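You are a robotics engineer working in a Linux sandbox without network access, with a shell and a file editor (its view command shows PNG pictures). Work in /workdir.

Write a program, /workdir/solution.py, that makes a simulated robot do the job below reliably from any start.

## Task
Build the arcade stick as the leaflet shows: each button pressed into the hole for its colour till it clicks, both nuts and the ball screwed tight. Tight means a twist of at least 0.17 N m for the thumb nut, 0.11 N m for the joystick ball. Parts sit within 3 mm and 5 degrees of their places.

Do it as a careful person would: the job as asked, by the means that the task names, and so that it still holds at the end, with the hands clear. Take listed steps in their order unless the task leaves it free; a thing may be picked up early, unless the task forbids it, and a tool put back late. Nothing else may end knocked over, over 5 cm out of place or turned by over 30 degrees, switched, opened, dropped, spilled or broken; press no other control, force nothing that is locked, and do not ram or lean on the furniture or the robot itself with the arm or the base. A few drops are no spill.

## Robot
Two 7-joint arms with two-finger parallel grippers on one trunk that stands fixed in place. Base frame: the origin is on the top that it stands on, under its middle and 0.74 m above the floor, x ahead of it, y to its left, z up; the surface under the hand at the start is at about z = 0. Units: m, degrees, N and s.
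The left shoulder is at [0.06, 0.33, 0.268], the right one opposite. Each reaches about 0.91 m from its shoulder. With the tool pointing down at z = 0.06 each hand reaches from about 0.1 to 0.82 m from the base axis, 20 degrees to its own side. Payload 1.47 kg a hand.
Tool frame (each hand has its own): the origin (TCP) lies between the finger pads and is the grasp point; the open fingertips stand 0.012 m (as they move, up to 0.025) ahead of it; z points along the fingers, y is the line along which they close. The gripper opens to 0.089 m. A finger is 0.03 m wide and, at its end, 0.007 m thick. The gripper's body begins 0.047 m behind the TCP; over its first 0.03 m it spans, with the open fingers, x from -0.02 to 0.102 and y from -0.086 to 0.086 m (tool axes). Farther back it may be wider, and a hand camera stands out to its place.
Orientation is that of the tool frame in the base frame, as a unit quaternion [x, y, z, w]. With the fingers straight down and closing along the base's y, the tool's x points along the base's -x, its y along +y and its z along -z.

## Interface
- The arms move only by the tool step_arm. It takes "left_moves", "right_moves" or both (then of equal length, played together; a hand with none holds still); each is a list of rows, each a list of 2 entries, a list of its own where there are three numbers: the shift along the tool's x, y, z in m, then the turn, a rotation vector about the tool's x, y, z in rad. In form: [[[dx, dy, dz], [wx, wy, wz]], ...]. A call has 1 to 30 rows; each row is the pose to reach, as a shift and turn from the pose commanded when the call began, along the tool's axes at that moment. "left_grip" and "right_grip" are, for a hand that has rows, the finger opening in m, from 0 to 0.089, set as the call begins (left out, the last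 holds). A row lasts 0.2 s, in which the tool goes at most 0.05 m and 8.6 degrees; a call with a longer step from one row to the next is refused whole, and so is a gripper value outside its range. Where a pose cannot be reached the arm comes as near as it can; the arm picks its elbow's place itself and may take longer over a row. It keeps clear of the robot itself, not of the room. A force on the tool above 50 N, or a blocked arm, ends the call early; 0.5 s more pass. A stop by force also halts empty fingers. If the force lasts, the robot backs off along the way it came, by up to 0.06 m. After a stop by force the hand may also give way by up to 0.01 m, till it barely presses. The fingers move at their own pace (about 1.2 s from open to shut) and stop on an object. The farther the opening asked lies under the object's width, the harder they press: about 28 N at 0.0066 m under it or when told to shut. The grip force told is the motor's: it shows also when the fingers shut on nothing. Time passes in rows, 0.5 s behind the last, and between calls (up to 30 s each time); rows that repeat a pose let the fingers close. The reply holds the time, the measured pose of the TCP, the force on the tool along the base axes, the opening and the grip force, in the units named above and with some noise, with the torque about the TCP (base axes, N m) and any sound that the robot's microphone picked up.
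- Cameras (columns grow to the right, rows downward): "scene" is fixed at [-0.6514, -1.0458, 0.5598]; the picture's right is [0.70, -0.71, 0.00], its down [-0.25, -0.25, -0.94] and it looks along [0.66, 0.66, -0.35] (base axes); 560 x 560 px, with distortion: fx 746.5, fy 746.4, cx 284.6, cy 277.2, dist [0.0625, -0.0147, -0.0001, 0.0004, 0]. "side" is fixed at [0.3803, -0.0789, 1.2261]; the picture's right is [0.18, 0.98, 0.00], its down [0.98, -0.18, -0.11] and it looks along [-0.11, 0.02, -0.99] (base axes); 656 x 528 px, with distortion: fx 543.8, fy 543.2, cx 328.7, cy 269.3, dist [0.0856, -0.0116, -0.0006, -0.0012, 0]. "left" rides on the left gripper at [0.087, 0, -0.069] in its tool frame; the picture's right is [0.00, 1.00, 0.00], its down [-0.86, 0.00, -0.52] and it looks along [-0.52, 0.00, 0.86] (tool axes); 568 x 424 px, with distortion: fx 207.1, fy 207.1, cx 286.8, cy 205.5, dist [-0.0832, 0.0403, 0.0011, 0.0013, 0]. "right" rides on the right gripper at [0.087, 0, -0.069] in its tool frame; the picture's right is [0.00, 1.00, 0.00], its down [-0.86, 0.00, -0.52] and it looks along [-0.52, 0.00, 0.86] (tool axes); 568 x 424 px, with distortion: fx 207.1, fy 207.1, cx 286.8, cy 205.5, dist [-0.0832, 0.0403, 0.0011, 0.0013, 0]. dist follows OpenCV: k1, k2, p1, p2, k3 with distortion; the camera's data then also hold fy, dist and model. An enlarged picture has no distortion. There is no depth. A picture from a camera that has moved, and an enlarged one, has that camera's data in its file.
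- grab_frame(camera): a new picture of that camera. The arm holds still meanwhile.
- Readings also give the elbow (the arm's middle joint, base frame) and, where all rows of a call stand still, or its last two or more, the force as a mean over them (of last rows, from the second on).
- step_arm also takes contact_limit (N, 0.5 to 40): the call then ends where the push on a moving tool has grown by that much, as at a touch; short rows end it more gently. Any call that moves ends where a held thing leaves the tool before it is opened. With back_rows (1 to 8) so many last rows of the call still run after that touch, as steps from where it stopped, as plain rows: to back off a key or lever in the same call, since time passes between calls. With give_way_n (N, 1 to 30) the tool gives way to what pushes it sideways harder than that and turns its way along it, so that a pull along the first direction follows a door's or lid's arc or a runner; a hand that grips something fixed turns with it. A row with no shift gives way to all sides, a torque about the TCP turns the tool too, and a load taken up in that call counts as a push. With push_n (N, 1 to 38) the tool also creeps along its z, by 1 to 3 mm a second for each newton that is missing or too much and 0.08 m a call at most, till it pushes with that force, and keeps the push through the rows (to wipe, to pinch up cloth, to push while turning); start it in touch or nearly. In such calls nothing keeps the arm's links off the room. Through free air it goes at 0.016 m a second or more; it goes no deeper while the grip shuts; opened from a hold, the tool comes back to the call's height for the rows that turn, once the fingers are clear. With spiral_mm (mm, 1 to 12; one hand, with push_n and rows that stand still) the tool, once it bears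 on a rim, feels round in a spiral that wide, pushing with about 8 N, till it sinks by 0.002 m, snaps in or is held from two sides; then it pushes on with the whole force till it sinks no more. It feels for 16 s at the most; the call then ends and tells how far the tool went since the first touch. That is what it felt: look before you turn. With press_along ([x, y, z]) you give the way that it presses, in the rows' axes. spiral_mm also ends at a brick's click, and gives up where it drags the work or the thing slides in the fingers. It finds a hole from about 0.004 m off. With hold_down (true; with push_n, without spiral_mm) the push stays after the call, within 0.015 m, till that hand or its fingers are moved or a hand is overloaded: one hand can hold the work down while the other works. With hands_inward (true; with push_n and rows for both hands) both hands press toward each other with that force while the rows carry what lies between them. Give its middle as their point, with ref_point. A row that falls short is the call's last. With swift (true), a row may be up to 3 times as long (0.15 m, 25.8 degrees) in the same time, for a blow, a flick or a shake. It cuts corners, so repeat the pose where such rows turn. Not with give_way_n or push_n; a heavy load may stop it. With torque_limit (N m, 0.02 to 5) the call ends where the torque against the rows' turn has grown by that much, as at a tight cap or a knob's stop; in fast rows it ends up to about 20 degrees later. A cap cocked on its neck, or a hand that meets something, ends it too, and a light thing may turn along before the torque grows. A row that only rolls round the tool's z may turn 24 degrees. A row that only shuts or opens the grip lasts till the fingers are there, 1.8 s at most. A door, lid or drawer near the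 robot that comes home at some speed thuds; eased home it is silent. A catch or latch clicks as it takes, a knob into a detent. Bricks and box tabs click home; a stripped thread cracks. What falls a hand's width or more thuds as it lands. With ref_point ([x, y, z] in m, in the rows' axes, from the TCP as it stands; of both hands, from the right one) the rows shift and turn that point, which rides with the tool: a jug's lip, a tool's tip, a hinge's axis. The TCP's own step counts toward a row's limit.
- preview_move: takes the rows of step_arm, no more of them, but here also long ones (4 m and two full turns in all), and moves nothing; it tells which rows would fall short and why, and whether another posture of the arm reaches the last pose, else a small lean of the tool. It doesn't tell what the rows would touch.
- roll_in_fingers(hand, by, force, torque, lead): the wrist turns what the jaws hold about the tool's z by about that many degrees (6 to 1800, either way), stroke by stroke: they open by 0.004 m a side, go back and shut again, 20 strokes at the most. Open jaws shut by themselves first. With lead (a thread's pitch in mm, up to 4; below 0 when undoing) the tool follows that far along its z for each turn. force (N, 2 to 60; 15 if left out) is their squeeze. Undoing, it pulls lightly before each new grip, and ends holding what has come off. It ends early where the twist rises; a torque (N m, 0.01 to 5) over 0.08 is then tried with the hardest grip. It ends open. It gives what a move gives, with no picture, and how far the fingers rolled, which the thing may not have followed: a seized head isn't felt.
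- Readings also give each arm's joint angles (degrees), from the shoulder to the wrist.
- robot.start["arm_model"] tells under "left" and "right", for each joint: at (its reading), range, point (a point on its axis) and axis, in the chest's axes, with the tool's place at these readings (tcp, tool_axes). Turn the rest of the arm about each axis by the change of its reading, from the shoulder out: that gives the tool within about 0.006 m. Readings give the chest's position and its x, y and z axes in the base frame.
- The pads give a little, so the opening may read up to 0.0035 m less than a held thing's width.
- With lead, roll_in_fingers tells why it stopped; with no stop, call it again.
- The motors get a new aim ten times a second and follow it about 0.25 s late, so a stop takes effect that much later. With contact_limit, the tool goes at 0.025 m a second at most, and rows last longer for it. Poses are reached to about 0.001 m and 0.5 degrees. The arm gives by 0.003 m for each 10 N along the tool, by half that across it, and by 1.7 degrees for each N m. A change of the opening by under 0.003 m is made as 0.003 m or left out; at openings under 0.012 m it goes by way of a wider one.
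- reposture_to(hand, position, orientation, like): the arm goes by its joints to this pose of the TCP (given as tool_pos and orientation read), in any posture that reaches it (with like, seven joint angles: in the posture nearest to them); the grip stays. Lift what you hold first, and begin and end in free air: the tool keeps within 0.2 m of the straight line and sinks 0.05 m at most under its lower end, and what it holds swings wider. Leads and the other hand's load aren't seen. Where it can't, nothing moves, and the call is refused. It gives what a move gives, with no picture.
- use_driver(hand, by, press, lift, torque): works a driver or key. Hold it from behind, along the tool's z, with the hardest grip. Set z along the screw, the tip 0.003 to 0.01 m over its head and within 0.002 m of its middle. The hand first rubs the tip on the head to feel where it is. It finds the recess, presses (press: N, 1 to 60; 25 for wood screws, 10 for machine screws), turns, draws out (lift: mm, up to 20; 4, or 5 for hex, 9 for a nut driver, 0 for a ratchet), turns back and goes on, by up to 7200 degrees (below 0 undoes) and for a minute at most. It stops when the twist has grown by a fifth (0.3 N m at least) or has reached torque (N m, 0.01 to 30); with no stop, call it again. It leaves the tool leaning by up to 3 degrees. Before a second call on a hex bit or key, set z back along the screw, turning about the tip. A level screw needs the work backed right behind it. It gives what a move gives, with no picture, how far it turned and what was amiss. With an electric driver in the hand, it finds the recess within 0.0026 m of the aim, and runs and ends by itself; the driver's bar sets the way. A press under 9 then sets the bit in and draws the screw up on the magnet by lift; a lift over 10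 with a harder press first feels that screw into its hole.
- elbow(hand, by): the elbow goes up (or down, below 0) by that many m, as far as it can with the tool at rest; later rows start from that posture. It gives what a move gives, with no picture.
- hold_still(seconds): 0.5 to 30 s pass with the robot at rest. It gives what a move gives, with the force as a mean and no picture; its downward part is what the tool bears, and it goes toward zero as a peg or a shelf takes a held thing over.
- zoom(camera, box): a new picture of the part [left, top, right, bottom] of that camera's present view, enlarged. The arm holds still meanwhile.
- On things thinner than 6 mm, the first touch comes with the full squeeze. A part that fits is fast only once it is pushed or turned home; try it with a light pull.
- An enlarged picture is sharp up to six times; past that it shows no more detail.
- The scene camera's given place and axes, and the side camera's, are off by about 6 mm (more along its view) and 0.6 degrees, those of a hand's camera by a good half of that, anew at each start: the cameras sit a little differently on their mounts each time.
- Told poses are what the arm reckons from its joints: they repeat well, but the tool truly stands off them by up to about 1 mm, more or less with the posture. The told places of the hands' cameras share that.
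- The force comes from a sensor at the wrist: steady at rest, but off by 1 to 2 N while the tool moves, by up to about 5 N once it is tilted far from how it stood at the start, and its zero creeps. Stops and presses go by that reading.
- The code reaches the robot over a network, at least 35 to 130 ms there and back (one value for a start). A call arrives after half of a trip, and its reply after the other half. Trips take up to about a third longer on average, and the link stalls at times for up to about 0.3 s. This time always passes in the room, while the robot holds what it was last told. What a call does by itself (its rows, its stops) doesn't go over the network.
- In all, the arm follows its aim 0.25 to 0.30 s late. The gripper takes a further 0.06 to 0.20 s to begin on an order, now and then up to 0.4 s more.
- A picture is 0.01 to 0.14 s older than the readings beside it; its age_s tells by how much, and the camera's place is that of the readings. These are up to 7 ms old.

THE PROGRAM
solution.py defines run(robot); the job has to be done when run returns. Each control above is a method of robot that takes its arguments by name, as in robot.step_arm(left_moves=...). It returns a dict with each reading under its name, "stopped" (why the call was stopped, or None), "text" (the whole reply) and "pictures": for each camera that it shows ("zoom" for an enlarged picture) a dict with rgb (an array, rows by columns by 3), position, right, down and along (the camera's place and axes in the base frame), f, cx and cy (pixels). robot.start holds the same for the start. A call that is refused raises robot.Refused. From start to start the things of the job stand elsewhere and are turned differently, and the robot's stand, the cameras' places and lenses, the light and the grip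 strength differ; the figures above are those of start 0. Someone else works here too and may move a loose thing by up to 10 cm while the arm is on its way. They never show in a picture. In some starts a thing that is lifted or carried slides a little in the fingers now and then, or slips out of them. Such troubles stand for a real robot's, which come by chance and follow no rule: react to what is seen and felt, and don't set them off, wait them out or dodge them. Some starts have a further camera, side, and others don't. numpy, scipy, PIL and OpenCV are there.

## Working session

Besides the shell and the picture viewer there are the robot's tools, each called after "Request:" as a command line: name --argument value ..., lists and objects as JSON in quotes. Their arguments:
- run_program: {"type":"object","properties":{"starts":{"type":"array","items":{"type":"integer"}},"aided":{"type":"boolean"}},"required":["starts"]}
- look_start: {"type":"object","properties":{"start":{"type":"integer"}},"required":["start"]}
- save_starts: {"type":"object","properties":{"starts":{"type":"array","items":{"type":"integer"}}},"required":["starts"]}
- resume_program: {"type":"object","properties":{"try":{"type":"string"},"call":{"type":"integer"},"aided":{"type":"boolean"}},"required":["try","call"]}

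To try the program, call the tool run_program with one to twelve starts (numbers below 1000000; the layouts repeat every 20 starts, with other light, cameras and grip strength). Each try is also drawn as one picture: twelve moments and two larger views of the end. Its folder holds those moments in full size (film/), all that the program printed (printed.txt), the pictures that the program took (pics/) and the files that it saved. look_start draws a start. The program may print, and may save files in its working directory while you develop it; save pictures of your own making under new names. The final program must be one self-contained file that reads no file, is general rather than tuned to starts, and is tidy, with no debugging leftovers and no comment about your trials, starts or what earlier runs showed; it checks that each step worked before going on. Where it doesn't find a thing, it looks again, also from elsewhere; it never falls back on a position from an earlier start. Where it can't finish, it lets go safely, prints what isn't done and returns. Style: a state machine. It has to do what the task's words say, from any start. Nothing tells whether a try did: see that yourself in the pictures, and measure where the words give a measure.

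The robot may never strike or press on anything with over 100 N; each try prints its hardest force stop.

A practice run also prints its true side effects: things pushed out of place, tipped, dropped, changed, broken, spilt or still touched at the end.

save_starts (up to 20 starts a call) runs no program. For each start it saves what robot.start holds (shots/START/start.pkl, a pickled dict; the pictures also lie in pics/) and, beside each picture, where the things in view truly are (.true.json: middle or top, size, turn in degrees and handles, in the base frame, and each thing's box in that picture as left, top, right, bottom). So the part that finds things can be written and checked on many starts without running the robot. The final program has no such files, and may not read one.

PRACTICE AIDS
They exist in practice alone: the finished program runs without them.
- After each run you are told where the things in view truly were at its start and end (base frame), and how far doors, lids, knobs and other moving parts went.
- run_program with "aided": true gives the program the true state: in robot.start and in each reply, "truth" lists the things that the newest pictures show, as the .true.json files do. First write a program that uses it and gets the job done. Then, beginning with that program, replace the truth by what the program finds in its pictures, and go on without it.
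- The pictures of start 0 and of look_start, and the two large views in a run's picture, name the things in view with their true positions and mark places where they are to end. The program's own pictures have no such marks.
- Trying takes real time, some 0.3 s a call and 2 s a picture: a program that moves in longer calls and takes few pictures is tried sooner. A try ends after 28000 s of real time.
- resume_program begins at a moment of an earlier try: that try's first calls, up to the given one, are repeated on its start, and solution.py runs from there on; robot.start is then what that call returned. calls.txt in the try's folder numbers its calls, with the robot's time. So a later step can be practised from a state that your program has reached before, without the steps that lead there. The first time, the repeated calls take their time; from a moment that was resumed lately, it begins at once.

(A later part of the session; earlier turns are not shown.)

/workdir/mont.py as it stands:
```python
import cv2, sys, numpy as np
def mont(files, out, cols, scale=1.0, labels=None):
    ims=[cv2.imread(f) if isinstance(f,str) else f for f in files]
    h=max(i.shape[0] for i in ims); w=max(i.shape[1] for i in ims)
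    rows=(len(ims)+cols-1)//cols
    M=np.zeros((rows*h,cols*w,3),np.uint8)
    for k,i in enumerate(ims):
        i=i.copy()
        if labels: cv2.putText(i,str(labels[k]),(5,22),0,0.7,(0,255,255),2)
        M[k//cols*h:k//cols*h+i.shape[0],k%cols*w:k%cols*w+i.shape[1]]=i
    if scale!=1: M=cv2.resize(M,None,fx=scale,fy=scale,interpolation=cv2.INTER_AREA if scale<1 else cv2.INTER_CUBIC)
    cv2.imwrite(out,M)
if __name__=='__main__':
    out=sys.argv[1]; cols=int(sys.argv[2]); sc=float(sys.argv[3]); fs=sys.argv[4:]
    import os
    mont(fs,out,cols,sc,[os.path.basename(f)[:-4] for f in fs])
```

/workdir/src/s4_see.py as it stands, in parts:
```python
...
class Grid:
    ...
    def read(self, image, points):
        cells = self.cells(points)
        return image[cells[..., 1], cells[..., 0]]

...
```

Request:
run_program --starts '[131,125,129,121,126,134]'

```text
start 131: the program ran to its end; ended at 1561 s after 939 calls; force stops 0; side effects: none; picture: runs/049_start131/film.png
truly, at the start (base frame, m): circuit board middle [0.416, -0.02, 0.019], turned 97.0 degrees; joystick unit middle [0.443, -0.178, 0.039], turned -157.0 degrees; button panel middle [0.244, 0.136, 0.026], turned -100.0 degrees; shaft sleeve middle [0.275, -0.375, 0.015], turned 135.0 degrees; dust washer middle [0.408, -0.541, 0.019], turned -87.0 degrees; thumb nut middle [0.154, -0.449, 0.007], turned 43.0 degrees; thumb nut middle [0.309, -0.466, 0.007], turned -104.0 degrees; orange arcade button middle [0.503, -0.334, 0.015], turned 92.0 degrees; teal arcade button middle [0.221, -0.426, 0.015], turned -52.0 degrees; white arcade button middle [0.426, -0.71, 0.015], turned -38.0 degrees; purple arcade button middle [0.292, -0.676, 0.015], turned 111.0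 degrees; teal arcade button middle [0.024, -0.625, 0.015], turned -64.0 degrees; purple arcade button middle [0.094, -0.151, 0.015], turned 65.0 degrees; orange arcade button middle [0.192, -0.693, 0.015], turned -34.0 degrees; white arcade button middle [0.072, -0.487, 0.015], turned -54.0 degrees; start button middle [0.524, -0.537, 0.015], turned 21.0 degrees
truly, at the end (base frame, m): circuit board middle [0.26, -0.247, 0.018], turned -89.0 degrees; joystick unit middle [0.25, -0.122, 0.047], turned -178.0 degrees; button panel middle [0.26, -0.206, 0.048], turned -89.0 degrees; shaft sleeve middle [0.249, -0.122, 0.06], turned -88.0 degrees; dust washer middle [0.249, -0.122, 0.051], turned -13.0 degrees; thumb nut middle [0.199, -0.33, 0.057], turned -164.0 degrees; thumb nut middle [0.319, -0.083, 0.057], turned -14.0 degrees; orange arcade button middle [0.241, -0.267, 0.046], turned 138.0 degrees; teal arcade button middle [0.28, -0.228, 0.046], turned 66.0 degrees; white arcade button middle [0.281, -0.266, 0.046], turned 68.0 degrees; purple arcade button middle [0.276, -0.305, 0.046], turned -128.0 degrees; teal arcade button middle [0.224, -0.192, 0.046], turned 72.0 degrees; purple arcade button middle [0.24, -0.229, 0.046], turned 7.0 degrees; orange arcade button middle [0.264, -0.191, 0.046], turned 47.0 degrees; white arcade button middle [0.236, -0.305, 0.046], turned 67.0 degrees; start button middle [0.311, -0.17, 0.046], turned 67.0 degrees
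APPROACH: the right hand was stopped short: out of reach
CARRY: the right hand was stopped short: stopped in row 11 (right hand): the held thing left the tool; the commanded pose is now the measured one
CARRY: the right hand was stopped short: stopped in row 7 (right hand): the held thing left the tool; the commanded pose is now the measured one
APPROACH: the right hand was stopped short: out of reach
CARRY: the right hand was stopped short: stopped in row 11 (right hand): the held thing left the tool; the commanded pose is now the measured one
The arcade stick is built.
calls 939 time 1562s cpu 156s hues ['orange', 'teal', 'grey', 'purple', 'teal', 'purple', 'orange', 'grey']

start 125: the program ran to its end; ended at 1779 s after 996 calls; force stops 0; side effects: none; picture: runs/049_start125/film.png
truly, at the start (base frame, m): circuit board middle [0.448, 0.173, 0.018], turned 166.0 degrees; joystick unit middle [0.407, 0.025, 0.039], turned 130.0 degrees; button panel middle [0.226, 0.211, 0.026], turned -100.0 degrees; shaft sleeve middle [0.502, -0.367, 0.015], turned -168.0 degrees; dust washer middle [0.404, -0.475, 0.019], turned -90.0 degrees; thumb nut middle [0.156, -0.484, 0.007], turned 28.0 degrees; thumb nut middle [0.484, -0.001, 0.007], turned -60.0 degrees; orange arcade button middle [0.445, -0.131, 0.015], turned 175.0 degrees; teal arcade button middle [0.375, -0.195, 0.015], turned -122.0 degrees; white arcade button middle [0.274, -0.311, 0.015], turned 132.0 degrees; purple arcade button middle [0.234, -0.59, 0.015], turned 36.0 degrees; teal arcade button middle [0.13, -0.239, 0.015], turned 89.0 degrees; purple arcade button middle [0.469, -0.296, 0.015], turned 174.0 degrees; orange arcade button middle [0.19, -0.375,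 0.015], turned 162.0 degrees; white arcade button middle [-0.009, -0.427, 0.015], turned 128.0 degrees; start button middle [0.4, -0.071, 0.015], turned 77.0 degrees
truly, at the end (base frame, m): circuit board middle [0.245, -0.143, 0.018], turned -91.0 degrees; joystick unit middle [0.239, -0.017, 0.047], turned -180.0 degrees; button panel middle [0.245, -0.102, 0.048], turned -91.0 degrees; shaft sleeve middle [0.239, -0.017, 0.06], turned 27.0 degrees; dust washer middle [0.239, -0.017, 0.051], turned -4.0 degrees; thumb nut middle [0.181, -0.223, 0.057], turned -162.0 degrees; thumb nut middle [0.309, 0.018, 0.057], turned -135.0 degrees; orange arcade button middle [0.251, -0.087, 0.046], turned 129.0 degrees; teal arcade button middle [0.265, -0.126, 0.046], turned 12.0 degrees; white arcade button middle [0.264, -0.164, 0.046], turned -169.0 degrees; purple arcade button middle [0.257, -0.201, 0.046], turned 170.0 degrees; teal arcade button middle [0.211, -0.086, 0.046], turned 17.0 degrees; purple arcade button middle [0.225, -0.125, 0.046], turned -113.0 degrees; orange arcade button middle [0.224, -0.163, 0.046], turned -140.0 degrees; white arcade button middle [0.217, -0.201, 0.046], turned -69.0 degrees; start button middle [0.298, -0.068, 0.046], turned 91.0 degrees
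LOCATE: the teal button is not where it was
The arcade stick is built.
calls 996 time 1779s cpu 298s hues ['orange', 'teal', 'grey', 'purple', 'teal', 'purple', 'orange', 'grey']

start 129: the program ran to its end; ended at 1481 s after 936 calls; force stops 0; side effects: none; picture: runs/049_start129/film.png
truly, at the start (base frame, m): circuit board middle [0.503, 0.007, 0.019], turned 26.0 degrees; joystick unit middle [0.439, -0.192, 0.039], turned 86.0 degrees; button panel middle [0.232, 0.09, 0.026], turned -110.0 degrees; shaft sleeve middle [0.375, -0.697, 0.015], turned 13.0 degrees; dust washer middle [0.431, -0.59, 0.019], turned -96.0 degrees; thumb nut middle [0.351, -0.427, 0.007], turned 147.0 degrees; thumb nut middle [0.336, -0.527, 0.007], turned 140.0 degrees; orange arcade button middle [0.143, -0.425, 0.015], turned -104.0 degrees; teal arcade button middle [0.158, -0.108, 0.015], turned -177.0 degrees; white arcade button middle [0.081, -0.516, 0.015], turned 47.0 degrees; purple arcade button middle [0.228, -0.437, 0.015], turned 85.0 degrees; teal arcade button middle [0.033, -0.436, 0.015], turned 81.0 degrees; purple arcade button middle [0.135, -0.251, 0.015], turned 162.0 degrees; orange arcade button middle [0.529, -0.585, 0.015], turned 39.0 degrees; white arcade button middle [0.442, -0.692, 0.015], turned -110.0 degrees; start button middle [0.425, -0.272, 0.015], turned -11.0 degrees
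truly, at the end (base frame, m): circuit board middle [0.288, -0.292, 0.018], turned -92.0 degrees; joystick unit middle [0.282, -0.167, 0.047], turned 179.0 degrees; button panel middle [0.289, -0.253, 0.048], turned -92.0 degrees; shaft sleeve middle [0.283, -0.167, 0.06], turned 102.0 degrees; dust washer middle [0.283, -0.167, 0.051], turned -24.0 degrees; thumb nut middle [0.223, -0.373, 0.057], turned -121.0 degrees; thumb nut middle [0.354, -0.132, 0.057], turned -76.0 degrees; orange arcade button middle [0.267, -0.313, 0.046], turned 60.0 degrees; teal arcade button middle [0.308, -0.276, 0.046], turned 122.0 degrees; white arcade button middle [0.26, -0.351, 0.046], turned 166.0 degrees; purple arcade button middle [0.3, -0.352, 0.046], turned 99.0 degrees; teal arcade button middle [0.255, -0.237, 0.046], turned 169.0 degrees; purple arcade button middle [0.268, -0.275, 0.046], turned 116.0 degrees; orange arcade button middle [0.295, -0.238, 0.046], turned 83.0 degrees; white arcade button middle [0.307, -0.314, 0.046], turned -6.0 degrees; start button middle [0.342, -0.219, 0.046], turned 33.0 degrees
The arcade stick is built.
calls 936 time 1481s cpu 179s hues ['orange', 'teal', 'grey', 'purple', 'teal', 'purple', 'orange', 'grey']

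start 121: the program ran to its end; ended at 1635 s after 1057 calls; force stops 0; side effects: none; picture: runs/049_start121/film.png
truly, at the start (base frame, m): circuit board middle [0.395, 0.528, 0.016], turned 116.0 degrees; joystick unit middle [0.397, 0.295, 0.039], turned -102.0 degrees; button panel middle [0.195, 0.543, 0.026], turned -101.0 degrees; shaft sleeve middle [0.494, 0.052, 0.015], turned 29.0 degrees; dust washer middle [0.404, -0.175, 0.019], turned -90.0 degrees; thumb nut middle [0.328, -0.072, 0.007], turned 164.0 degrees; thumb nut middle [0.223, -0.137, 0.007], turned 16.0 degrees; orange arcade button middle [0.498, -0.144, 0.015], turned -11.0 degrees; teal arcade button middle [0.323, -0.243, 0.015], turned -108.0 degrees; white arcade button middle [0.493, -0.021, 0.015], turned -106.0 degrees; purple arcade button middle [0.08, -0.121, 0.015], turned 80.0 degrees; teal arcade button middle [0.166, -0.013, 0.015], turned 29.0 degrees; purple arcade button middle [0.079, 0.202, 0.015], turned 8.0 degrees; orange arcade button middle [0.165, -0.251, 0.015], turned -162.0 degrees; white arcade button middle [0.438, 0.118, 0.015], turned 109.0 degrees; start button middle [0.301, -0.148, 0.015], turned 133.0 degrees
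truly, at the end (base frame, m): circuit board middle [0.244, 0.163, 0.018], turned -89.0 degrees; joystick unit middle [0.234, 0.288, 0.047], turned -89.0 degrees; button panel middle [0.243, 0.203, 0.048], turned -89.0 degrees; shaft sleeve middle [0.234, 0.288, 0.06], turned 61.0 degrees; dust washer middle [0.234, 0.288, 0.051], turned 55.0 degrees; thumb nut middle [0.183, 0.08, 0.057], turned -145.0 degrees; thumb nut middle [0.304, 0.326, 0.057], turned 122.0 degrees; orange arcade button middle [0.248, 0.218, 0.046], turned 51.0 degrees; teal arcade button middle [0.264, 0.18, 0.046], turned -32.0 degrees; white arcade button middle [0.219, 0.103, 0.046], turned -15.0 degrees; purple arcade button middle [0.259, 0.104, 0.046], turned 141.0 degrees; teal arcade button middle [0.208, 0.217, 0.046], turned -102.0 degrees; purple arcade button middle [0.224, 0.18, 0.046], turned 129.0 degrees; orange arcade button middle [0.224, 0.142, 0.046], turned 138.0 degrees; white arcade button middle [0.264, 0.142, 0.046], turned 172.0 degrees; start button middle [0.295, 0.239, 0.046], turned 133.0 degrees
APPROACH: the left arm finds no way to its place
PICK: the thumb nut does not come up freely
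CARRY: the right hand was stopped short: stopped in row 8 (right hand): the held thing left the tool; the commanded pose is now the measured one
CARRY: the left hand was stopped short: stopped in row 15 (left hand): the held thing left the tool; the commanded pose is now the measured one
LOCATE: the white button is not where it was
LOCATE: the washer is not where it was
ALIGN: the left hand was stopped short: stopped in row 1 (left hand): the held thing left the tool; the commanded pose is now the measured one
The arcade stick is built.
calls 1057 time 1635s cpu 220s hues ['orange', 'teal', 'grey', 'purple', 'teal', 'purple', 'orange', 'grey']

start 126: the program ran to its end; ended at 1459 s after 925 calls; force stops 0; side effects: none; picture: runs/049_start126/film.png
truly, at the start (base frame, m): circuit board middle [0.406, 0.496, 0.019], turned 113.0 degrees; joystick unit middle [0.447, 0.241, 0.039], turned -99.0 degrees; button panel middle [0.166, 0.554, 0.026], turned -89.0 degrees; shaft sleeve middle [0.228, 0.007, 0.015], turned -9.0 degrees; dust washer middle [0.404, -0.175, 0.019], turned -90.0 degrees; thumb nut middle [0.136, -0.143, 0.007], turned -86.0 degrees; thumb nut middle [0.51, 0.165, 0.007], turned 27.0 degrees; orange arcade button middle [0.474, -0.048, 0.015], turned 28.0 degrees; teal arcade button middle [0.064, 0.234, 0.015], turned 150.0 degrees; white arcade button middle [0.162, -0.013, 0.015], turned 15.0 degrees; purple arcade button middle [0.307, -0.192, 0.015], turned -62.0 degrees; teal arcade button middle [0.212, -0.102, 0.015], turned 46.0 degrees; purple arcade button middle [0.058, -0.064, 0.015], turned 86.0 degrees; orange arcade button middle [0.339, -0.02, 0.015], turned 105.0 degrees; white arcade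 button middle [0.477, 0.101, 0.015], turned 113.0 degrees; start button middle [0.232, -0.174, 0.015], turned 81.0 degrees
truly, at the end (base frame, m): circuit board middle [0.242, 0.165, 0.018], turned -89.0 degrees; joystick unit middle [0.231, 0.29, 0.047], turned -88.0 degrees; button panel middle [0.24, 0.206, 0.048], turned -89.0 degrees; shaft sleeve middle [0.231, 0.29, 0.06], turned -21.0 degrees; dust washer middle [0.232, 0.29, 0.051], turned 8.0 degrees; thumb nut middle [0.301, 0.328, 0.057], turned 83.0 degrees; thumb nut middle [0.181, 0.082, 0.057], turned 24.0 degrees; orange arcade button middle [0.222, 0.144, 0.046], turned -31.0 degrees; teal arcade button middle [0.205, 0.22, 0.046], turned -123.0 degrees; white arcade button middle [0.262, 0.145, 0.046], turned 31.0 degrees; purple arcade button middle [0.256, 0.107, 0.046], turned -16.0 degrees; teal arcade button middle [0.261, 0.183, 0.046], turned 54.0 degrees; purple arcade button middle [0.221, 0.182, 0.046], turned 148.0 degrees; orange arcade button middle [0.245, 0.221, 0.046], turned 151.0 degrees; white arcade button middle [0.216, 0.106, 0.046], turned 159.0 degrees; start button middle [0.292, 0.242, 0.046], turned 157.0 degrees
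APPROACH: the left arm finds no way to its place
LOCATE: the orange button is not where it was
CARRY: the left hand was stopped short: stopped in row 21 (left hand): the held thing left the tool; the commanded pose is now the measured one
PICK: the fingers met something on their way to the teal button
CARRY: the right hand was stopped short: stopped in row 10 (right hand): the held thing left the tool; the commanded pose is now the measured one
CARRY: the left hand was stopped short: stopped in row 1 (left hand): the held thing left the tool; the commanded pose is now the measured one
The arcade stick is built.
calls 925 time 1459s cpu 153s hues ['orange', 'teal', 'grey', 'purple', 'teal', 'purple', 'orange', 'grey']

start 134: the program ran to its end; ended at 1301 s after 822 calls; force stops 0; side effects: none; picture: runs/049_start134/film.png
truly, at the start (base frame, m): circuit board middle [0.461, 0.596, 0.018], turned -105.0 degrees; joystick unit middle [0.487, 0.308, 0.039], turned -7.0 degrees; button panel middle [0.219, 0.571, 0.026], turned -75.0 degrees; shaft sleeve middle [0.475, 0.242, 0.015], turned 103.0 degrees; dust washer middle [0.473, -0.124, 0.019], turned -87.0 degrees; thumb nut middle [0.474, 0.162, 0.007], turned -57.0 degrees; thumb nut middle [0.342, 0.039, 0.007], turned 72.0 degrees; orange arcade button middle [0.544, -0.018, 0.015], turned 22.0 degrees; teal arcade button middle [0.275, -0.034, 0.015], turned 174.0 degrees; white arcade button middle [0.332, -0.07, 0.015], turned 61.0 degrees; purple arcade button middle [0.157, 0.12, 0.015], turned -46.0 degrees; teal arcade button middle [0.326, -0.189, 0.015], turned 120.0 degrees; purple arcade button middle [0.274, 0.035, 0.015], turned 81.0 degrees; orange arcade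 button middle [0.199, -0.179, 0.015], turned -58.0 degrees; white arcade button middle [0.046, 0.11, 0.015], turned -56.0 degrees; start button middle [0.187, -0.096, 0.015], turned 43.0 degrees
truly, at the end (base frame, m): circuit board middle [0.291, 0.213, 0.018], turned -91.0 degrees; joystick unit middle [0.284, 0.338, 0.047], turned 0.0 degrees; button panel middle [0.29, 0.254, 0.048], turned -91.0 degrees; shaft sleeve middle [0.283, 0.338, 0.06], turned 178.0 degrees; dust washer middle [0.284, 0.338, 0.051], turned 47.0 degrees; thumb nut middle [0.227, 0.132, 0.057], turned 40.0 degrees; thumb nut middle [0.354, 0.374, 0.057], turned -90.0 degrees; orange arcade button middle [0.27, 0.193, 0.046], turned -65.0 degrees; teal arcade button middle [0.31, 0.23, 0.046], turned -172.0 degrees; white arcade button middle [0.31, 0.192, 0.046], turned 1.0 degrees; purple arcade button middle [0.27, 0.231, 0.046], turned -16.0 degrees; teal arcade button middle [0.256, 0.269, 0.046], turned 123.0 degrees; purple arcade button middle [0.303, 0.154, 0.046], turned 65.0 degrees; orange arcade button middle [0.296, 0.269, 0.046], turned 1.0 degrees; white arcade button middle [0.263, 0.155, 0.046], turned 18.0 degrees; start button middle [0.343, 0.288, 0.046], turned 88.0 degrees
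CARRY: the left hand was stopped short: stopped in row 10 (left hand): the held thing left the tool; the commanded pose is now the measured one
The arcade stick is built.
calls 822 time 1301s cpu 113s hues ['orange', 'teal', 'grey', 'purple', 'teal', 'purple', 'orange', 'grey']
```

```bash
cd /workdir && cp -r src bak/src_049; for s in 131 125 129 121 126 134; do echo "--- $s"; grep -n "TROUBLE" runs/049_start$s/log.txt | cut -c1-160; tail -3 runs/049_start$s/printed.txt | cut -c1-200; done; ls runs/049_start131/film
```

```text
--- 131
221:!! TROUBLE approach the right hand was stopped short: out of reach
261:!! TROUBLE carry the right hand was stopped short: stopped in row 11 (right hand): the held thing left the tool; the commanded pose is now the measured one
315:!! TROUBLE carry the right hand was stopped short: stopped in row 7 (right hand): the held thing left the tool; the commanded pose is now the measured one
339:!! TROUBLE approach the right hand was stopped short: out of reach
726:!! TROUBLE carry the right hand was stopped short: stopped in row 11 (right hand): the held thing left the tool; the commanded pose is now the measured one
CARRY: the right hand was stopped short: stopped in row 11 (right hand): the held thing left the tool; the commanded pose is now the measured one
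The arcade stick is built.
calls 939 time 1562s cpu 156s hues ['orange', 'teal', 'grey', 'purple', 'teal', 'purple', 'orange', 'grey']
--- 125
788:!! TROUBLE locate the teal button is not where it was
LOCATE: the teal button is not where it was
The arcade stick is built.
calls 996 time 1779s cpu 298s hues ['orange', 'teal', 'grey', 'purple', 'teal', 'purple', 'orange', 'grey']
--- 129
The arcade stick is built.
calls 936 time 1481s cpu 179s hues ['orange', 'teal', 'grey', 'purple', 'teal', 'purple', 'orange', 'grey']
--- 121
202:!! TROUBLE approach the left arm finds no way to its place
411:!! TROUBLE pick the thumb nut does not come up freely
621:!! TROUBLE carry the right hand was stopped short: stopped in row 8 (right hand): the held thing left the tool; the commanded pose is now the measured one
712:!! TROUBLE carry the left hand was stopped short: stopped in row 15 (left hand): the held thing left the tool; the commanded pose is now the measured one
791:!! TROUBLE locate the white button is not where it was
1269:!! TROUBLE locate the washer is not where it was
1353:!! TROUBLE align the left hand was stopped short: stopped in row 1 (left hand): the held thing left the tool; the commanded pose is now the measured one
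ALIGN: the left hand was stopped short: stopped in row 1 (left hand): the held thing left the tool; the commanded pose is now the measured one
The arcade stick is built.
calls 1057 time 1635s cpu 220s hues ['orange', 'teal', 'grey', 'purple', 'teal', 'purple', 'orange', 'grey']
--- 126
197:!! TROUBLE approach the left arm finds no way to its place
568:!! TROUBLE locate the orange button is not where it was
653:!! TROUBLE carry the left hand was stopped short: stopped in row 21 (left hand): the held thing left the tool; the commanded pose is now the measured one
824:!! TROUBLE pick the fingers met something on their way to the teal button
859:!! TROUBLE carry the right hand was stopped short: stopped in row 10 (right hand): the held thing left the tool; the commanded pose is now the measured one
1165:!! TROUBLE carry the left hand was stopped short: stopped in row 1 (left hand): the held thing left the tool; the commanded pose is now the measured one
CARRY: the left hand was stopped short: stopped in row 1 (left hand): the held thing left the tool; the commanded pose is now the measured one
The arcade stick is built.
calls 925 time 1459s cpu 153s hues ['orange', 'teal', 'grey', 'purple', 'teal', 'purple', 'orange', 'grey']
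--- 134
767:!! TROUBLE carry the left hand was stopped short: stopped in row 10 (left hand): the held thing left the tool; the commanded pose is now the measured one
CARRY: the left hand was stopped short: stopped in row 10 (left hand): the held thing left the tool; the commanded pose is now the measured one
The arcade stick is built.
calls 822 time 1301s cpu 113s hues ['orange', 'teal', 'grey', 'purple', 'teal', 'purple', 'orange', 'grey']
00_0s.png
01_45s.png
02_91s.png
03_152s.png
04_240s.png
05_369s.png
06_516s.png
07_685s.png
08_859s.png
09_1058s.png
10_1306s.png
11_1561s.png
```

View /workdir/runs/049_start131/film.png

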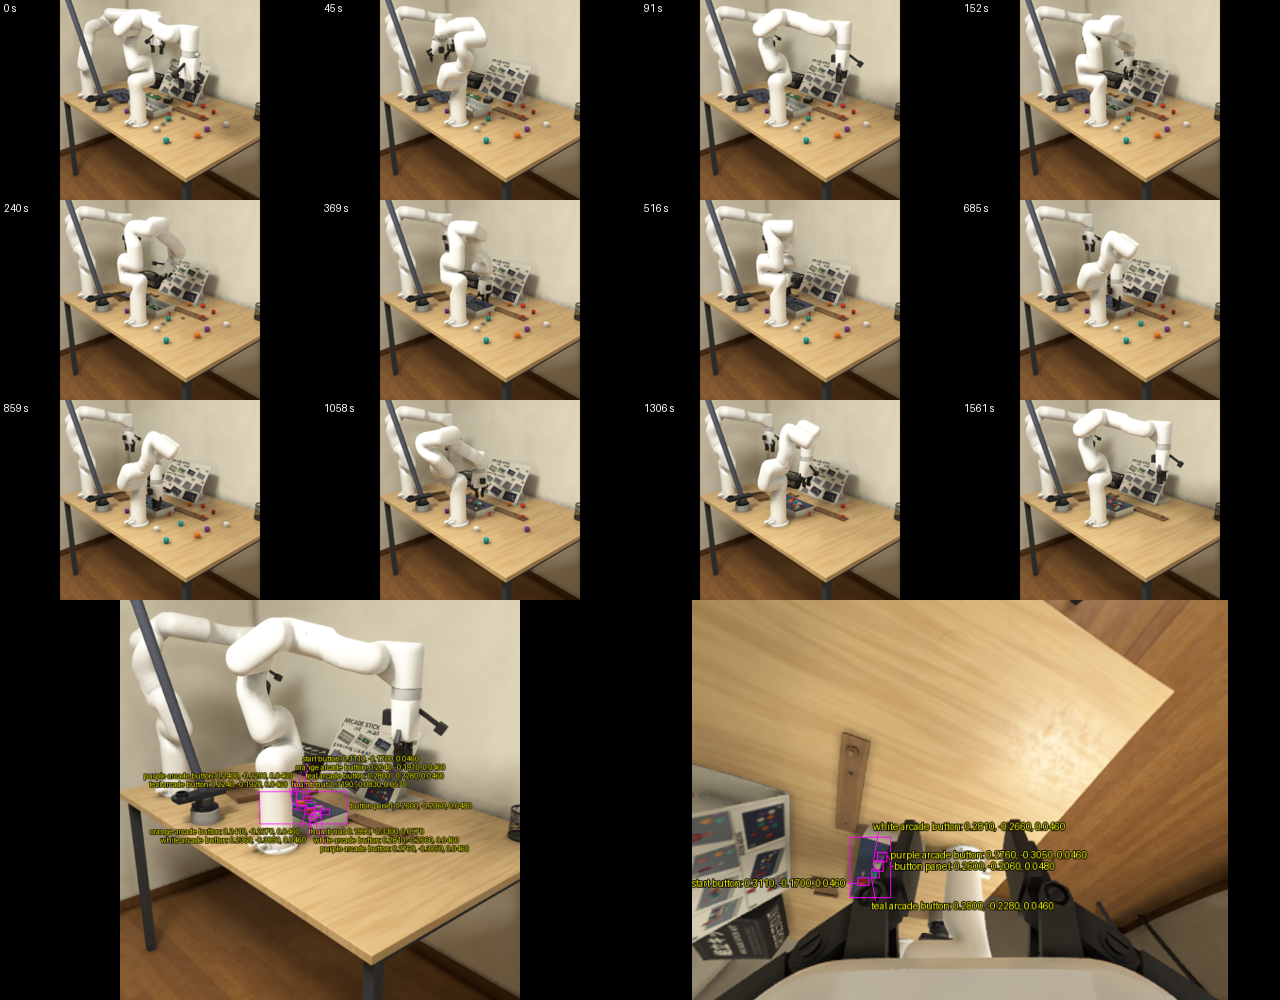

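```bash
cd /workdir && cat > ver.py <<'EOF'
import sys, re, glob, os
from mont import mont
files, labels = [], []
for d in sys.argv[1:]:
    L = open(d + '/log.txt').read().split('\n')
    snaps = sum('snap' in l for l in L if l.startswith('#'))
    tw = [re.sub(r'.*?(torque=\S+).*', r'\1', l) for l in L if l.startswith('#') and 'twist' in l]
    ball = [l for l in L if 'fit check ball' in l]
    print(d, 'snaps', snaps, 'twists', tw, ball[-1][19:] if ball else None)
    ps = sorted(glob.glob(d + '/p[0-9]*.jpg'))
    files.append(ps[-1]); labels.append(d.split('start')[-1])
mont(files, 'my/a.png', 3, 0.7, labels)
EOF
python3 ver.py runs/049_start*; grep -h "twist" runs/049_start131/log.txt | cut -c1-330
```

```text
runs/049_start121 snaps 9 twists ['torque=0.25', 'torque=0.25', 'torque=0.17'] [233.9 286.6  78.4] yaw -120.0 tilt 0.0 moved [ 1.3 -1.  -0.1] sup 0.88 n 42
runs/049_start125 snaps 9 twists ['torque=0.25', 'torque=0.25', 'torque=0.17'] [238.2 -17.7  78.4] yaw -166.2 tilt 0.0 moved [ 1.2  0.4 -0.1] sup 0.92 n 44
runs/049_start126 snaps 9 twists ['torque=0.25', 'torque=0.25', 'torque=0.17'] [231.2 289.   78.3] yaw -119.4 tilt 0.0 moved [ 1.5 -1.1 -0.2] sup 0.83 n 40
runs/049_start129 snaps 9 twists ['torque=0.25', 'torque=0.25', 'torque=0.17'] [ 283.1 -166.9   77.9] yaw -61.7 tilt 0.0 moved [-1.2 -2.2 -0.7] sup 1.00 n 48
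runs/049_start131 snaps 9 twists ['torque=0.25', 'torque=0.25', 'torque=0.17'] [ 250.4 -122.1   78.3] yaw -58.6 tilt 0.0 moved [ 1.5 -0.7  0.3] sup 0.90 n 43
runs/049_start134 snaps 9 twists ['torque=0.25', 'torque=0.25', 'torque=0.17'] [284.2 338.3  78.5] yaw -91.2 tilt 0.0 moved [ 0.7 -0.9  0.2] sup 0.96 n 46
#385 545s roll r by=160 torque=0.25 lead=1 p 328.9,-79.1,80.4 q 20,-4,23,149,3,35,33 F -0,0,-0 w 37.6/0 fingers rolled: 123.0 strokes: 3 stopped: the twist at the wrist rose to the torque asked for
#483 859s roll r by=152 torque=0.25 lead=1 p 207.0,-324.7,78.6 q 80,-42,-53,169,134,-50,-102 F -0,0,0 w 37.6/0 fingers rolled: 130.0 strokes: 4 stopped: the twist at the wrist rose to the torque asked for
#930 1552s roll r by=160 torque=0.17 lead=1 p 249.2,-121.9,110.3 q 29,-29,21,163,14,44,18 F 0,0,0 w 50.8/0 fingers rolled: 111.0 strokes: 3 stopped: the twist at the wrist rose to the torque asked for
```

View /workdir/my/a.png

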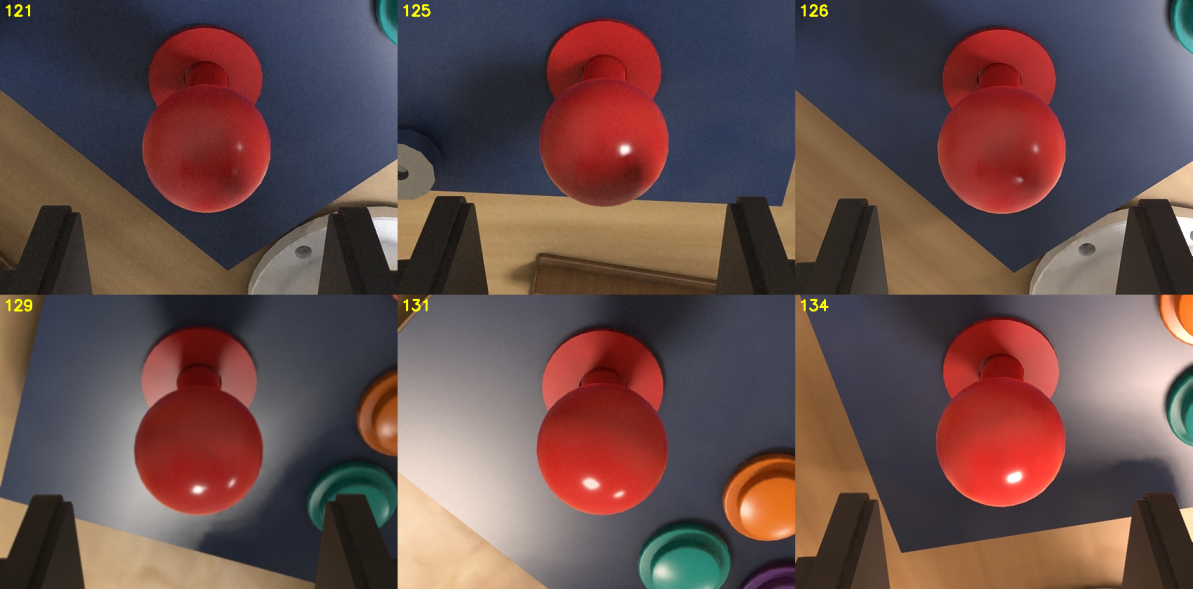

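```bash
cd /workdir && sed -n 196,345p runs/049_start131/log.txt | grep -v -E "^#[0-9]+ (prev|grab|zoom) [lr]$" | cut -c1-230
```

```text
== ALIGN after #142 
#143 170s step r  p 258.3,-117.8,64.3 q 36,-16,12,164,7,31,-48 F -0,-0,-1 w 54.0/28 
>>  fit measure_grip joystick [ 258.9 -117.3   22.5] yaw -89.7 tilt 0.1 moved [-0.  -0.3  0.1] sup 0.78 n 72
>>  fit measure_case case [ 269.5 -202.     0.3] yaw -89.5 tilt 0.0 moved [-0.3  1.3  0.3] sup 0.85 n 102
#146 171s step r  p 259.9,-117.9,62.3 q 36,-15,12,164,7,31,-49 F 0,-0,-1 w 54.0/28 
== INSERT after #146 
#147 173s step r lim=5 p 260.1,-117.6,50.3 q 35,-12,13,165,6,28,-48 F -0,-1,1 w 54.0/28 stopped in row 2 (right hand): TOUCH
== CHECK after #147 foot [-0.   0.   0.2]
#148 174s step r grip=0.066 p 260.1,-117.6,50.3 q 35,-12,13,165,6,28,-48 F -0,-0,0 w 66.5/0 
#149 176s step r  p 260.4,-117.5,130.8 q 36,-28,11,160,7,48,-49 F 0,-0,-0 w 66.5/0 
>>  fit check joystick [ 260.9 -117.     8.5] yaw -89.3 tilt 0.0 moved [-0.2  0.2  0.2] sup 0.90 n 81
== CHOOSE after #150 
== APPROACH after #150 panel right cost 2.3 seats True stance 0/0 from [244.7 135.6  28.4] yaw -100.0 tilt 0.0 to [ 269.5 -202.    50.3] yaw -89.5 tilt 0.0
#152 179s step r  p 260.0,-117.3,200.1 q 36,-35,10,152,6,62,-49 F 0,-0,-0 w 66.5/0 
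#153 180s step r grip=0.031 p 260.0,-117.3,200.0 q 36,-35,10,152,6,62,-49 F 0,-0,-0 w 30.4/0 
#154 182s repo r  p 306.7,-157.6,199.5 q 7,-40,-1,165,52,62,-113 F -1,-1,-1 w 30.4/0 
#156 185s step r  p 254.0,-194.5,128.0 q -17,-45,14,177,59,71,-131 F -1,-1,-1 w 30.4/0 
>>  fit measure_case case [ 269.1 -203.2   -0.6] yaw -89.6 tilt 0.0 moved [ 1.2 -0.4 -0.6] sup 0.92 n 111
#158 186s step r lim=8 p 254.2,-194.4,128.2 q -17,-45,14,177,59,71,-131 F -1,-1,-1 w 30.4/0 right hand out of reach, approached as far as the arm can: row 1 (row 1: the arm would meet the robot's body; short by 0.021 m and 0.0 deg
!! TROUBLE approach the right hand was stopped short: out of reach
== RECOVER after #158 
#159 187s step r  p 254.6,-194.2,139.7 q -17,-48,13,176,58,74,-129 F -1,-1,-1 w 30.4/0 
== CHOOSE after #159 
== APPROACH after #159 panel right cost 3.0 seats True stance 0/0 from [244.7 135.6  28.4] yaw -100.0 tilt 0.0 to [ 269.1 -203.2   49.4] yaw -89.6 tilt 0.0
#161 190s step r  p 307.4,-156.2,200.1 q -15,-41,18,163,61,74,-120 F -1,-1,-1 w 30.4/0 
#162 192s step r grip=0.071 p 307.4,-156.3,200.0 q -15,-41,18,163,61,74,-120 F -1,-1,-1 w 70.3/0 
#163 193s repo r  p 293.5,-215.1,200.5 q 7,-5,1,132,18,96,-159 F -2,0,-1 w 70.3/0 
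#165 195s step r  p 266.4,-228.0,125.5 q 7,-3,1,142,18,82,-164 F -2,0,-1 w 70.3/0 
>>  fit measure_case case [ 269.1 -201.6   -0.2] yaw -89.5 tilt 0.0 moved [-1.7  0.  -0.2] sup 0.97 n 114
#167 198s step r lim=8 p 266.8,-226.3,85.2 q 8,3,1,144,19,75,-166 F -2,0,-1 w 70.3/0 
>>  fit sight_studs case [ 269.8 -202.3    0.2] yaw -89.5 tilt 0.5 moved [0.8 0.7 0.4] sup 0.91 n 142
#172 200s step r  p 292.3,-213.9,200.2 q 8,-6,1,132,18,95,-159 F -2,0,-1 w 70.3/0 
#173 202s repo r  p 215.1,54.3,200.0 q 26,-0,20,129,45,73,-128 F -2,-0,-1 w 70.3/0 
#175 204s step r  p 237.8,111.6,104.2 q 30,21,22,121,44,59,-130 F -2,-0,-1 w 70.3/0 
== LOCATE after #175 
>>  fit locate panel [245.1 135.9  28.7] yaw -100.1 tilt 0.0 moved [-0.4  0.3  0.3] sup 0.94 n 232
>>  fit locate panel [245.1 136.3  28.1] yaw 79.9 tilt 0.0 moved [ 0.8 -0.2 -0.2] sup 0.24 n 69
#178 208s step r lim=8 p 238.1,111.6,69.5 q 30,25,22,121,44,54,-133 F -2,-0,-1 w 70.3/0 
>>  fit locate panel [245.  136.   28.5] yaw -100.1 tilt 0.0 moved [-0.  -0.1 -0.2] sup 0.92 n 436
== PICK after #179 
#180 210s step r lim=6 p 238.6,111.7,44.6 q 30,29,22,121,45,52,-135 F -2,-0,-1 w 70.3/0 
#181 212s step r grip=0.043 p 237.8,112.5,46.4 q 30,29,22,121,45,52,-135 F -4,1,3 w 52.8/27 
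#182 213s step r lim=12 p 238.4,111.4,56.3 q 30,27,23,121,44,53,-134 F -2,-0,-3 w 52.8/26 
>>  fit measure_grip panel [246.2 134.8  38.5] yaw -99.9 tilt 0.6 moved [ 0.2  1.1 -1.7] sup 0.89 n 166
== CARRY after #183 
#185 217s step r  p 290.5,-9.8,114.0 q 18,14,17,127,36,70,-141 F -2,0,-1 w 42.4/0 stopped in row 11 (right hand): the held thing left the tool
!! TROUBLE carry the right hand was stopped short: stopped in row 11 (right hand): the held thing left the tool; the commanded pose is now the measured one
== RECOVER after #185 foot [-216.8   29.3   44.4]
#186 219s step r grip=0.068 p 290.4,-10.0,113.8 q 18,14,17,127,36,70,-141 F -2,0,-1 w 67.6/0 
#187 220s step r  p 290.5,-9.8,140.0 q 17,10,17,126,36,74,-140 F -2,0,-1 w 67.6/0 
== SEARCH after #187 
#189 222s step r  p 276.8,-28.8,199.6 q 16,0,16,127,36,83,-137 F -2,-0,-1 w 67.6/0 
#190 225s repo r  p 296.6,14.2,249.5 q 52,-11,4,125,1,66,-0 F -0,-0,0 w 67.6/0 
>>  fit notice_plates panel [288.6  47.2  38.9] yaw -99.8 tilt 12.6 moved [0.4 0.4 0.1] sup 0.95 n 363
>>  fit notice_plates panel [288.7  47.4  38.5] yaw 80.2 tilt 12.6 moved [-0.2 -0.6 -0.3] sup 0.27 n 103
>>  add panel [288.6  47.2  38.9] yaw -99.8 tilt 12.6
== CHOOSE after #195 
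== APPROACH after #195 panel right cost 2.7 seats True stance 0/0 from [288.6  47.2  38.9] yaw -99.8 tilt 12.6 to [ 269.1 -201.6   49.8] yaw -89.5 tilt 0.0
#196 236s step r grip=0.071 p 296.6,14.2,249.5 q 52,-11,4,125,1,66,-1 F 0,-0,0 w 71.6/0 
#197 240s repo r  p 292.8,-213.7,199.8 q 12,-5,-3,132,18,95,-159 F -2,0,-1 w 71.6/0 
#199 242s step r  p 267.1,-226.1,126.3 q 12,-2,-4,142,18,83,-163 F -2,0,-1 w 71.6/0 
>>  fit measure_case case [ 269.3 -201.7    0. ] yaw -89.5 tilt 0.0 moved [0.1 0.3 0. ] sup 0.68 n 83
#201 244s step r lim=8 p 267.0,-226.2,85.1 q 12,4,-3,143,19,76,-166 F -2,0,-1 w 71.6/0 
>>  fit sight_studs case [ 269.7 -201.6    0. ] yaw -89.4 tilt 0.4 moved [-0.1  0.4  0. ] sup 0.72 n 113
#206 246s step r  p 292.8,-213.6,200.3 q 12,-5,-3,132,18,95,-159 F -2,0,-1 w 71.6/0 
#207 248s repo r  p 252.3,-21.2,200.3 q 25,0,12,126,32,84,-122 F -2,0,-1 w 71.6/0 
#209 250s step r  p 282.4,27.5,120.2 q 28,17,14,119,32,73,-122 F -2,0,-1 w 71.6/0 
== LOCATE after #209 
>>  fit locate panel [289.1  47.6  38.8] yaw -100.0 tilt 12.4 moved [-0.4  0.4  0. ] sup 0.96 n 249
>>  fit locate panel [289.1  47.6  38.5] yaw 80.1 tilt 12.4 moved [ 0.6 -0.5 -0.3] sup 0.26 n 76
#215 255s step r lim=8 p 282.7,27.5,85.2 q 28,21,14,120,32,68,-124 F -2,0,-1 w 71.6/0 
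>>  fit locate panel [289.2  47.5  38.8] yaw -100.0 tilt 12.4 moved [ 0.1  0.2 -0.1] sup 0.95 n 464
== PICK after #216 
#217 257s step r lim=6 p 283.3,27.8,59.7 q 28,25,14,120,32,65,-126 F -2,0,-1 w 71.6/0 
#218 259s step r grip=0.043 p 283.6,28.4,61.0 q 28,25,14,120,32,65,-126 F -2,1,2 w 52.4/26 
#219 260s step r lim=12 p 282.4,27.1,71.8 q 28,23,14,120,32,67,-125 F -2,0,-2 w 52.4/26 
>>  fit measure_grip panel [289.3  46.1  49.6] yaw -99.3 tilt 11.4 moved [ 0.5  1.1 -1.2] sup 0.86 n 156
== CARRY after #220 
#222 263s step r  p 301.6,-94.5,115.9 q 16,10,10,128,27,78,-141 F -2,-0,-1 w 42.4/0 stopped in row 7 (right hand): the held thing left the tool
!! TROUBLE carry the right hand was stopped short: stopped in row 7 (right hand): the held thing left the tool; the commanded pose is now the measured one
== RECOVER after #222 foot [-128.1   39.2   45.1]
#223 265s step r grip=0.068 p 301.7,-94.6,115.7 q 16,11,10,128,27,78,-141 F -2,0,-1 w 67.6/0 
#224 266s step r  p 301.3,-94.5,140.3 q 16,8,10,128,27,81,-140 F -2,0,-1 w 67.6/0 
== SEARCH after #224 
#226 268s step r  p 298.6,-97.2,200.1 q 15,1,9,124,27,90,-137 F -2,0,-1 w 67.6/0 
#227 272s repo r  p 306.8,-73.3,250.2 q 47,-23,-1,136,-0,67,0 F 0,-0,0 w 67.6/0 
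>>  fit notice_plates panel [307.3  -8.5  51.1] yaw -99.5 tilt 18.7 moved [ 0.5  0.3 -0.2] sup 0.96 n 352
>>  fit notice_plates panel [307.4  -9.   50.8] yaw 80.4 tilt 18.5 moved [-0.9 -0.5 -0.7] sup 0.24 n 90
>>  add panel [307.3  -8.5  51.1] yaw -99.5 tilt 18.7
== CHOOSE after #231 
== APPROACH after #231 panel right cost 2.5 seats True stance 0/0 from [307.3  -8.5  51.1] yaw -99.5 tilt 18.7 to [ 269.3 -201.7   50. ] yaw -89.5 tilt 0.0
#232 280s step r grip=0.031 p 306.8,-73.3,250.0 q 47,-23,-1,136,-0,67,0 F 0,-0,0 w 30.4/0 
#233 283s repo r  p 306.9,-156.7,199.6 q 8,-40,-1,165,52,62,-113 F -1,-1,-1 w 30.4/0 
#235 286s step r  p 254.1,-194.1,128.1 q -23,-46,20,177,62,75,-133 F -1,-1,-1 w 30.4/0 
>>  fit measure_case case [ 269.1 -203.2   -0.7] yaw -89.6 tilt 0.0 moved [ 1.5 -0.2 -0.7] sup 0.57 n 69
#237 287s step r lim=8 p 254.2,-194.0,113.2 q -22,-42,22,177,65,71,-136 F -1,-1,-1 w 30.4/0 right hand out of reach, approached as far as the arm can: row 1 (row 1: the arm would meet the robot's body; short by 0.007 m and 0.0 deg
!! TROUBLE approach the right hand was stopped short: out of reach
== RECOVER after #237 
#238 288s step r  p 253.8,-194.5,140.5 q -23,-49,19,176,60,77,-131 F -1,-1,-1 w 30.4/0 
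== CHOOSE after #238 
== APPROACH after #238 panel right cost 3.2 seats True stance 0/0 from [307.3  -8.5  51.1] yaw -99.5 tilt 18.7 to [ 269.1 -203.2   49.3] yaw -89.6 tilt 0.0
#240 292s step r  p 307.5,-156.7,200.5 q -21,-43,24,163,63,77,-122 F -1,-1,-1 w 30.4/0 
```

```bash
cd /workdir && sed -n 185,225p runs/049_start121/log.txt | grep -v -E "^#[0-9]+ (grab|zoom) [lr]$" | cut -c1-330; echo; sed -n 398,440p runs/049_start121/log.txt | grep -v -E "^#[0-9]+ (prev|grab|zoom) [lr]$" | cut -c1-230
```

```text
>>  fit measure_grip joystick [240.7 285.   23.3] yaw 90.2 tilt 1.3 moved [-0.3  0.4  0.7] sup 0.89 n 82
>>  fit measure_case case [247.9 200.1   0.4] yaw -90.5 tilt 0.0 moved [ 0.  -0.9  0.4] sup 0.86 n 150
#134 161s step l  p 241.3,285.9,60.6 q 88,-19,-63,158,150,-34,140 F -0,0,-1 w 54.0/27 
== INSERT after #134 
#135 162s step l lim=5 p 240.8,286.3,50.3 q 92,-16,-68,158,152,-31,139 F -0,-0,0 w 54.0/28 stopped in row 2 (left hand): TOUCH
== CHECK after #135 foot [0.3 0.1 1.6]
#136 164s step l grip=0.066 p 240.8,286.3,50.3 q 92,-16,-68,158,152,-31,139 F -0,-0,-0 w 66.4/0 
#137 165s step l  p 240.7,286.3,130.6 q 78,-32,-48,154,151,-51,143 F 0,-0,0 w 66.4/0 
>>  fit check joystick [240.5 285.2   8.4] yaw 88.9 tilt 0.0 moved [ 0.   0.1 -0.1] sup 0.77 n 69
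== CHOOSE after #138 
== APPROACH after #138 panel left cost 5.0 seats True stance -60/0 from [194.3 543.4  28.6] yaw -101.5 tilt 0.0 to [247.9 200.1  50.4] yaw -90.5 tilt 0.0
#139 prev l
#140 168s step l  p 313.1,268.9,199.7 q 89,-25,-60,133,157,-61,132 F -0,0,0 w 66.4/0 
#141 170s step l grip=0.0365 p 313.3,268.9,200.9 q 89,-25,-60,133,157,-62,132 F -0,0,0 w 36.5/0 
#142 reposture_to left REFUSED it found no way there; nothing moved
#143 reposture_to left REFUSED it found no way there; nothing moved
!! TROUBLE approach the left arm finds no way to its place
== RECOVER after #143 
#144 171s step l  p 313.1,268.7,204.8 q 88,-25,-59,133,157,-62,132 F -0,-0,-0 w 36.5/0 
== CHOOSE after #144 
== APPROACH after #144 panel left cost 5.3 seats True stance 60/0 from [194.3 543.4  28.6] yaw -101.5 tilt 0.0 to [247.9 200.1  50.4] yaw -90.5 tilt 0.0
#145 173s step l grip=0.0579 p 313.1,268.9,205.8 q 88,-25,-59,133,157,-62,132 F -0,-0,-0 w 57.5/0 
#146 180s repo l  p 273.1,181.4,199.9 q -74,-57,60,146,58,122,-167 F 1,-1,1 w 57.5/0 
#147 prev l
#148 182s step l  p 243.2,201.2,127.8 q -67,-45,63,157,57,102,-169 F 1,-1,1 w 57.5/0 
>>  fit measure_case case [249.6 199.6   1.1] yaw -90.4 tilt 0.0 moved [0.5 1.8 1.1] sup 0.96 n 106
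#150 184s step l lim=8 p 245.2,200.7,87.3 q -72,-40,74,158,61,94,-172 F 0,-1,1 w 57.5/0 
>>  fit sight_studs case [249.6 199.7   0.7] yaw -90.3 tilt 0.6 moved [-0.1 -0.  -0.3] sup 0.97 n 141
#154 prev l
#155 187s step l  p 273.3,182.4,199.8 q -64,-46,56,147,54,112,-160 F 0,-0,1 w 57.5/0 
#156 189s repo l  p 190.9,546.0,199.9 q -138,41,97,124,-26,110,-155 F 1,-1,1 w 57.5/0 
#157 prev l
#158 191s step l  p 190.9,545.0,105.6 q -129,46,83,130,-34,99,-153 F 0,-1,1 w 57.5/0 
== LOCATE after #158 

== LOCATE after #295 
>>  fit locate thumb nut [327.8 -72.   -0.6] yaw 180.0 tilt 0.0 moved [ 1.5 -1.5  0.9] sup 1.00 n 66
#300 449s step l lim=8 p 327.8,-71.4,63.7 q 54,17,3,125,-2,38,57 F -1,0,-0 w 44.3/0 
>>  fit locate thumb nut [328.3 -72.    0.5] yaw 180.0 tilt 0.0 moved [-0.5 -0.   1.1] sup 1.00 n 132
== PICK after #301 
#302 451s step l lim=6 p 328.2,-72.3,29.7 q 54,21,3,126,-2,33,58 F -0,0,0 w 44.3/0 
#303 453s step l grip=0.0 p 328.2,-72.2,29.8 q 54,21,3,126,-2,33,58 F -1,0,0 w 23.2/28 
#304 455s step l lim=12 p 327.9,-71.9,37.1 q 54,20,3,126,-2,34,58 F -1,0,0 w 0.0/17 stopped in row 2 (left hand): the held thing left the tool
!! TROUBLE pick the thumb nut does not come up freely
== RECOVER after #304 
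#305 456s step l grip=0.0302 p 327.9,-71.9,37.0 q 54,20,3,126,-2,34,58 F -1,0,0 w 30.0/0 
#306 458s step l  p 328.4,-72.0,97.2 q 53,13,3,124,-1,43,57 F -0,0,-0 w 30.0/0 
== SEARCH after #306 
#308 460s step l  p 292.8,-19.4,200.0 q 52,-8,4,130,0,57,56 F -0,0,-0 w 30.0/0 
#309 463s repo l  p 265.2,649.6,330.3 q -57,-19,-0,119,-0,80,0 F -0,-0,-0 w 30.0/0 
#310 467s repo r  p 329.4,-74.4,199.7 q 43,-17,0,139,0,58,0 F -0,-0,0 w 88.8/0 
>>  add thumb nut [328.4 -75.9  -1.3] yaw 0.0 tilt 0.0
== CHOOSE after #314 
== APPROACH after #314 thumb nut left cost 0.9 seats True stance 0/0 from [328.4 -75.9  -1.3] yaw 120.0 tilt 0.0 to [184.7  78.1  50.6] yaw -165.3 tilt 0.0
#315 481s repo r  p 220.6,-675.1,330.4 q -67,-19,2,119,0,80,-0 F -1,-0,1 w 88.8/0 
#316 482s step l grip=0.0445 p 265.3,649.6,330.3 q -57,-19,-0,119,-0,80,0 F -0,0,-0 w 44.8/0 
#317 485s repo l  p 291.4,-20.6,200.3 q 55,-8,1,130,0,58,-4 F -0,0,-0 w 44.8/0 
#319 487s step l  p 328.1,-76.2,118.1 q 55,11,2,122,-0,46,-3 F -0,0,-0 w 44.8/0 
== LOCATE after #319 
>>  fit locate thumb nut [327.9 -74.3  -0.9] yaw 120.0 tilt 0.0 moved [ 1.7 -0.4  0.4] sup 1.00 n 66
#324 497s step l lim=8 p 327.8,-74.0,63.7 q 54,17,2,125,-1,38,-3 F -1,0,-0 w 44.8/0 
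>>  fit locate thumb nut [328.2 -74.7   0.4] yaw 120.0 tilt 0.0 moved [-0.6 -0.1  1.3] sup 0.97 n 128
```

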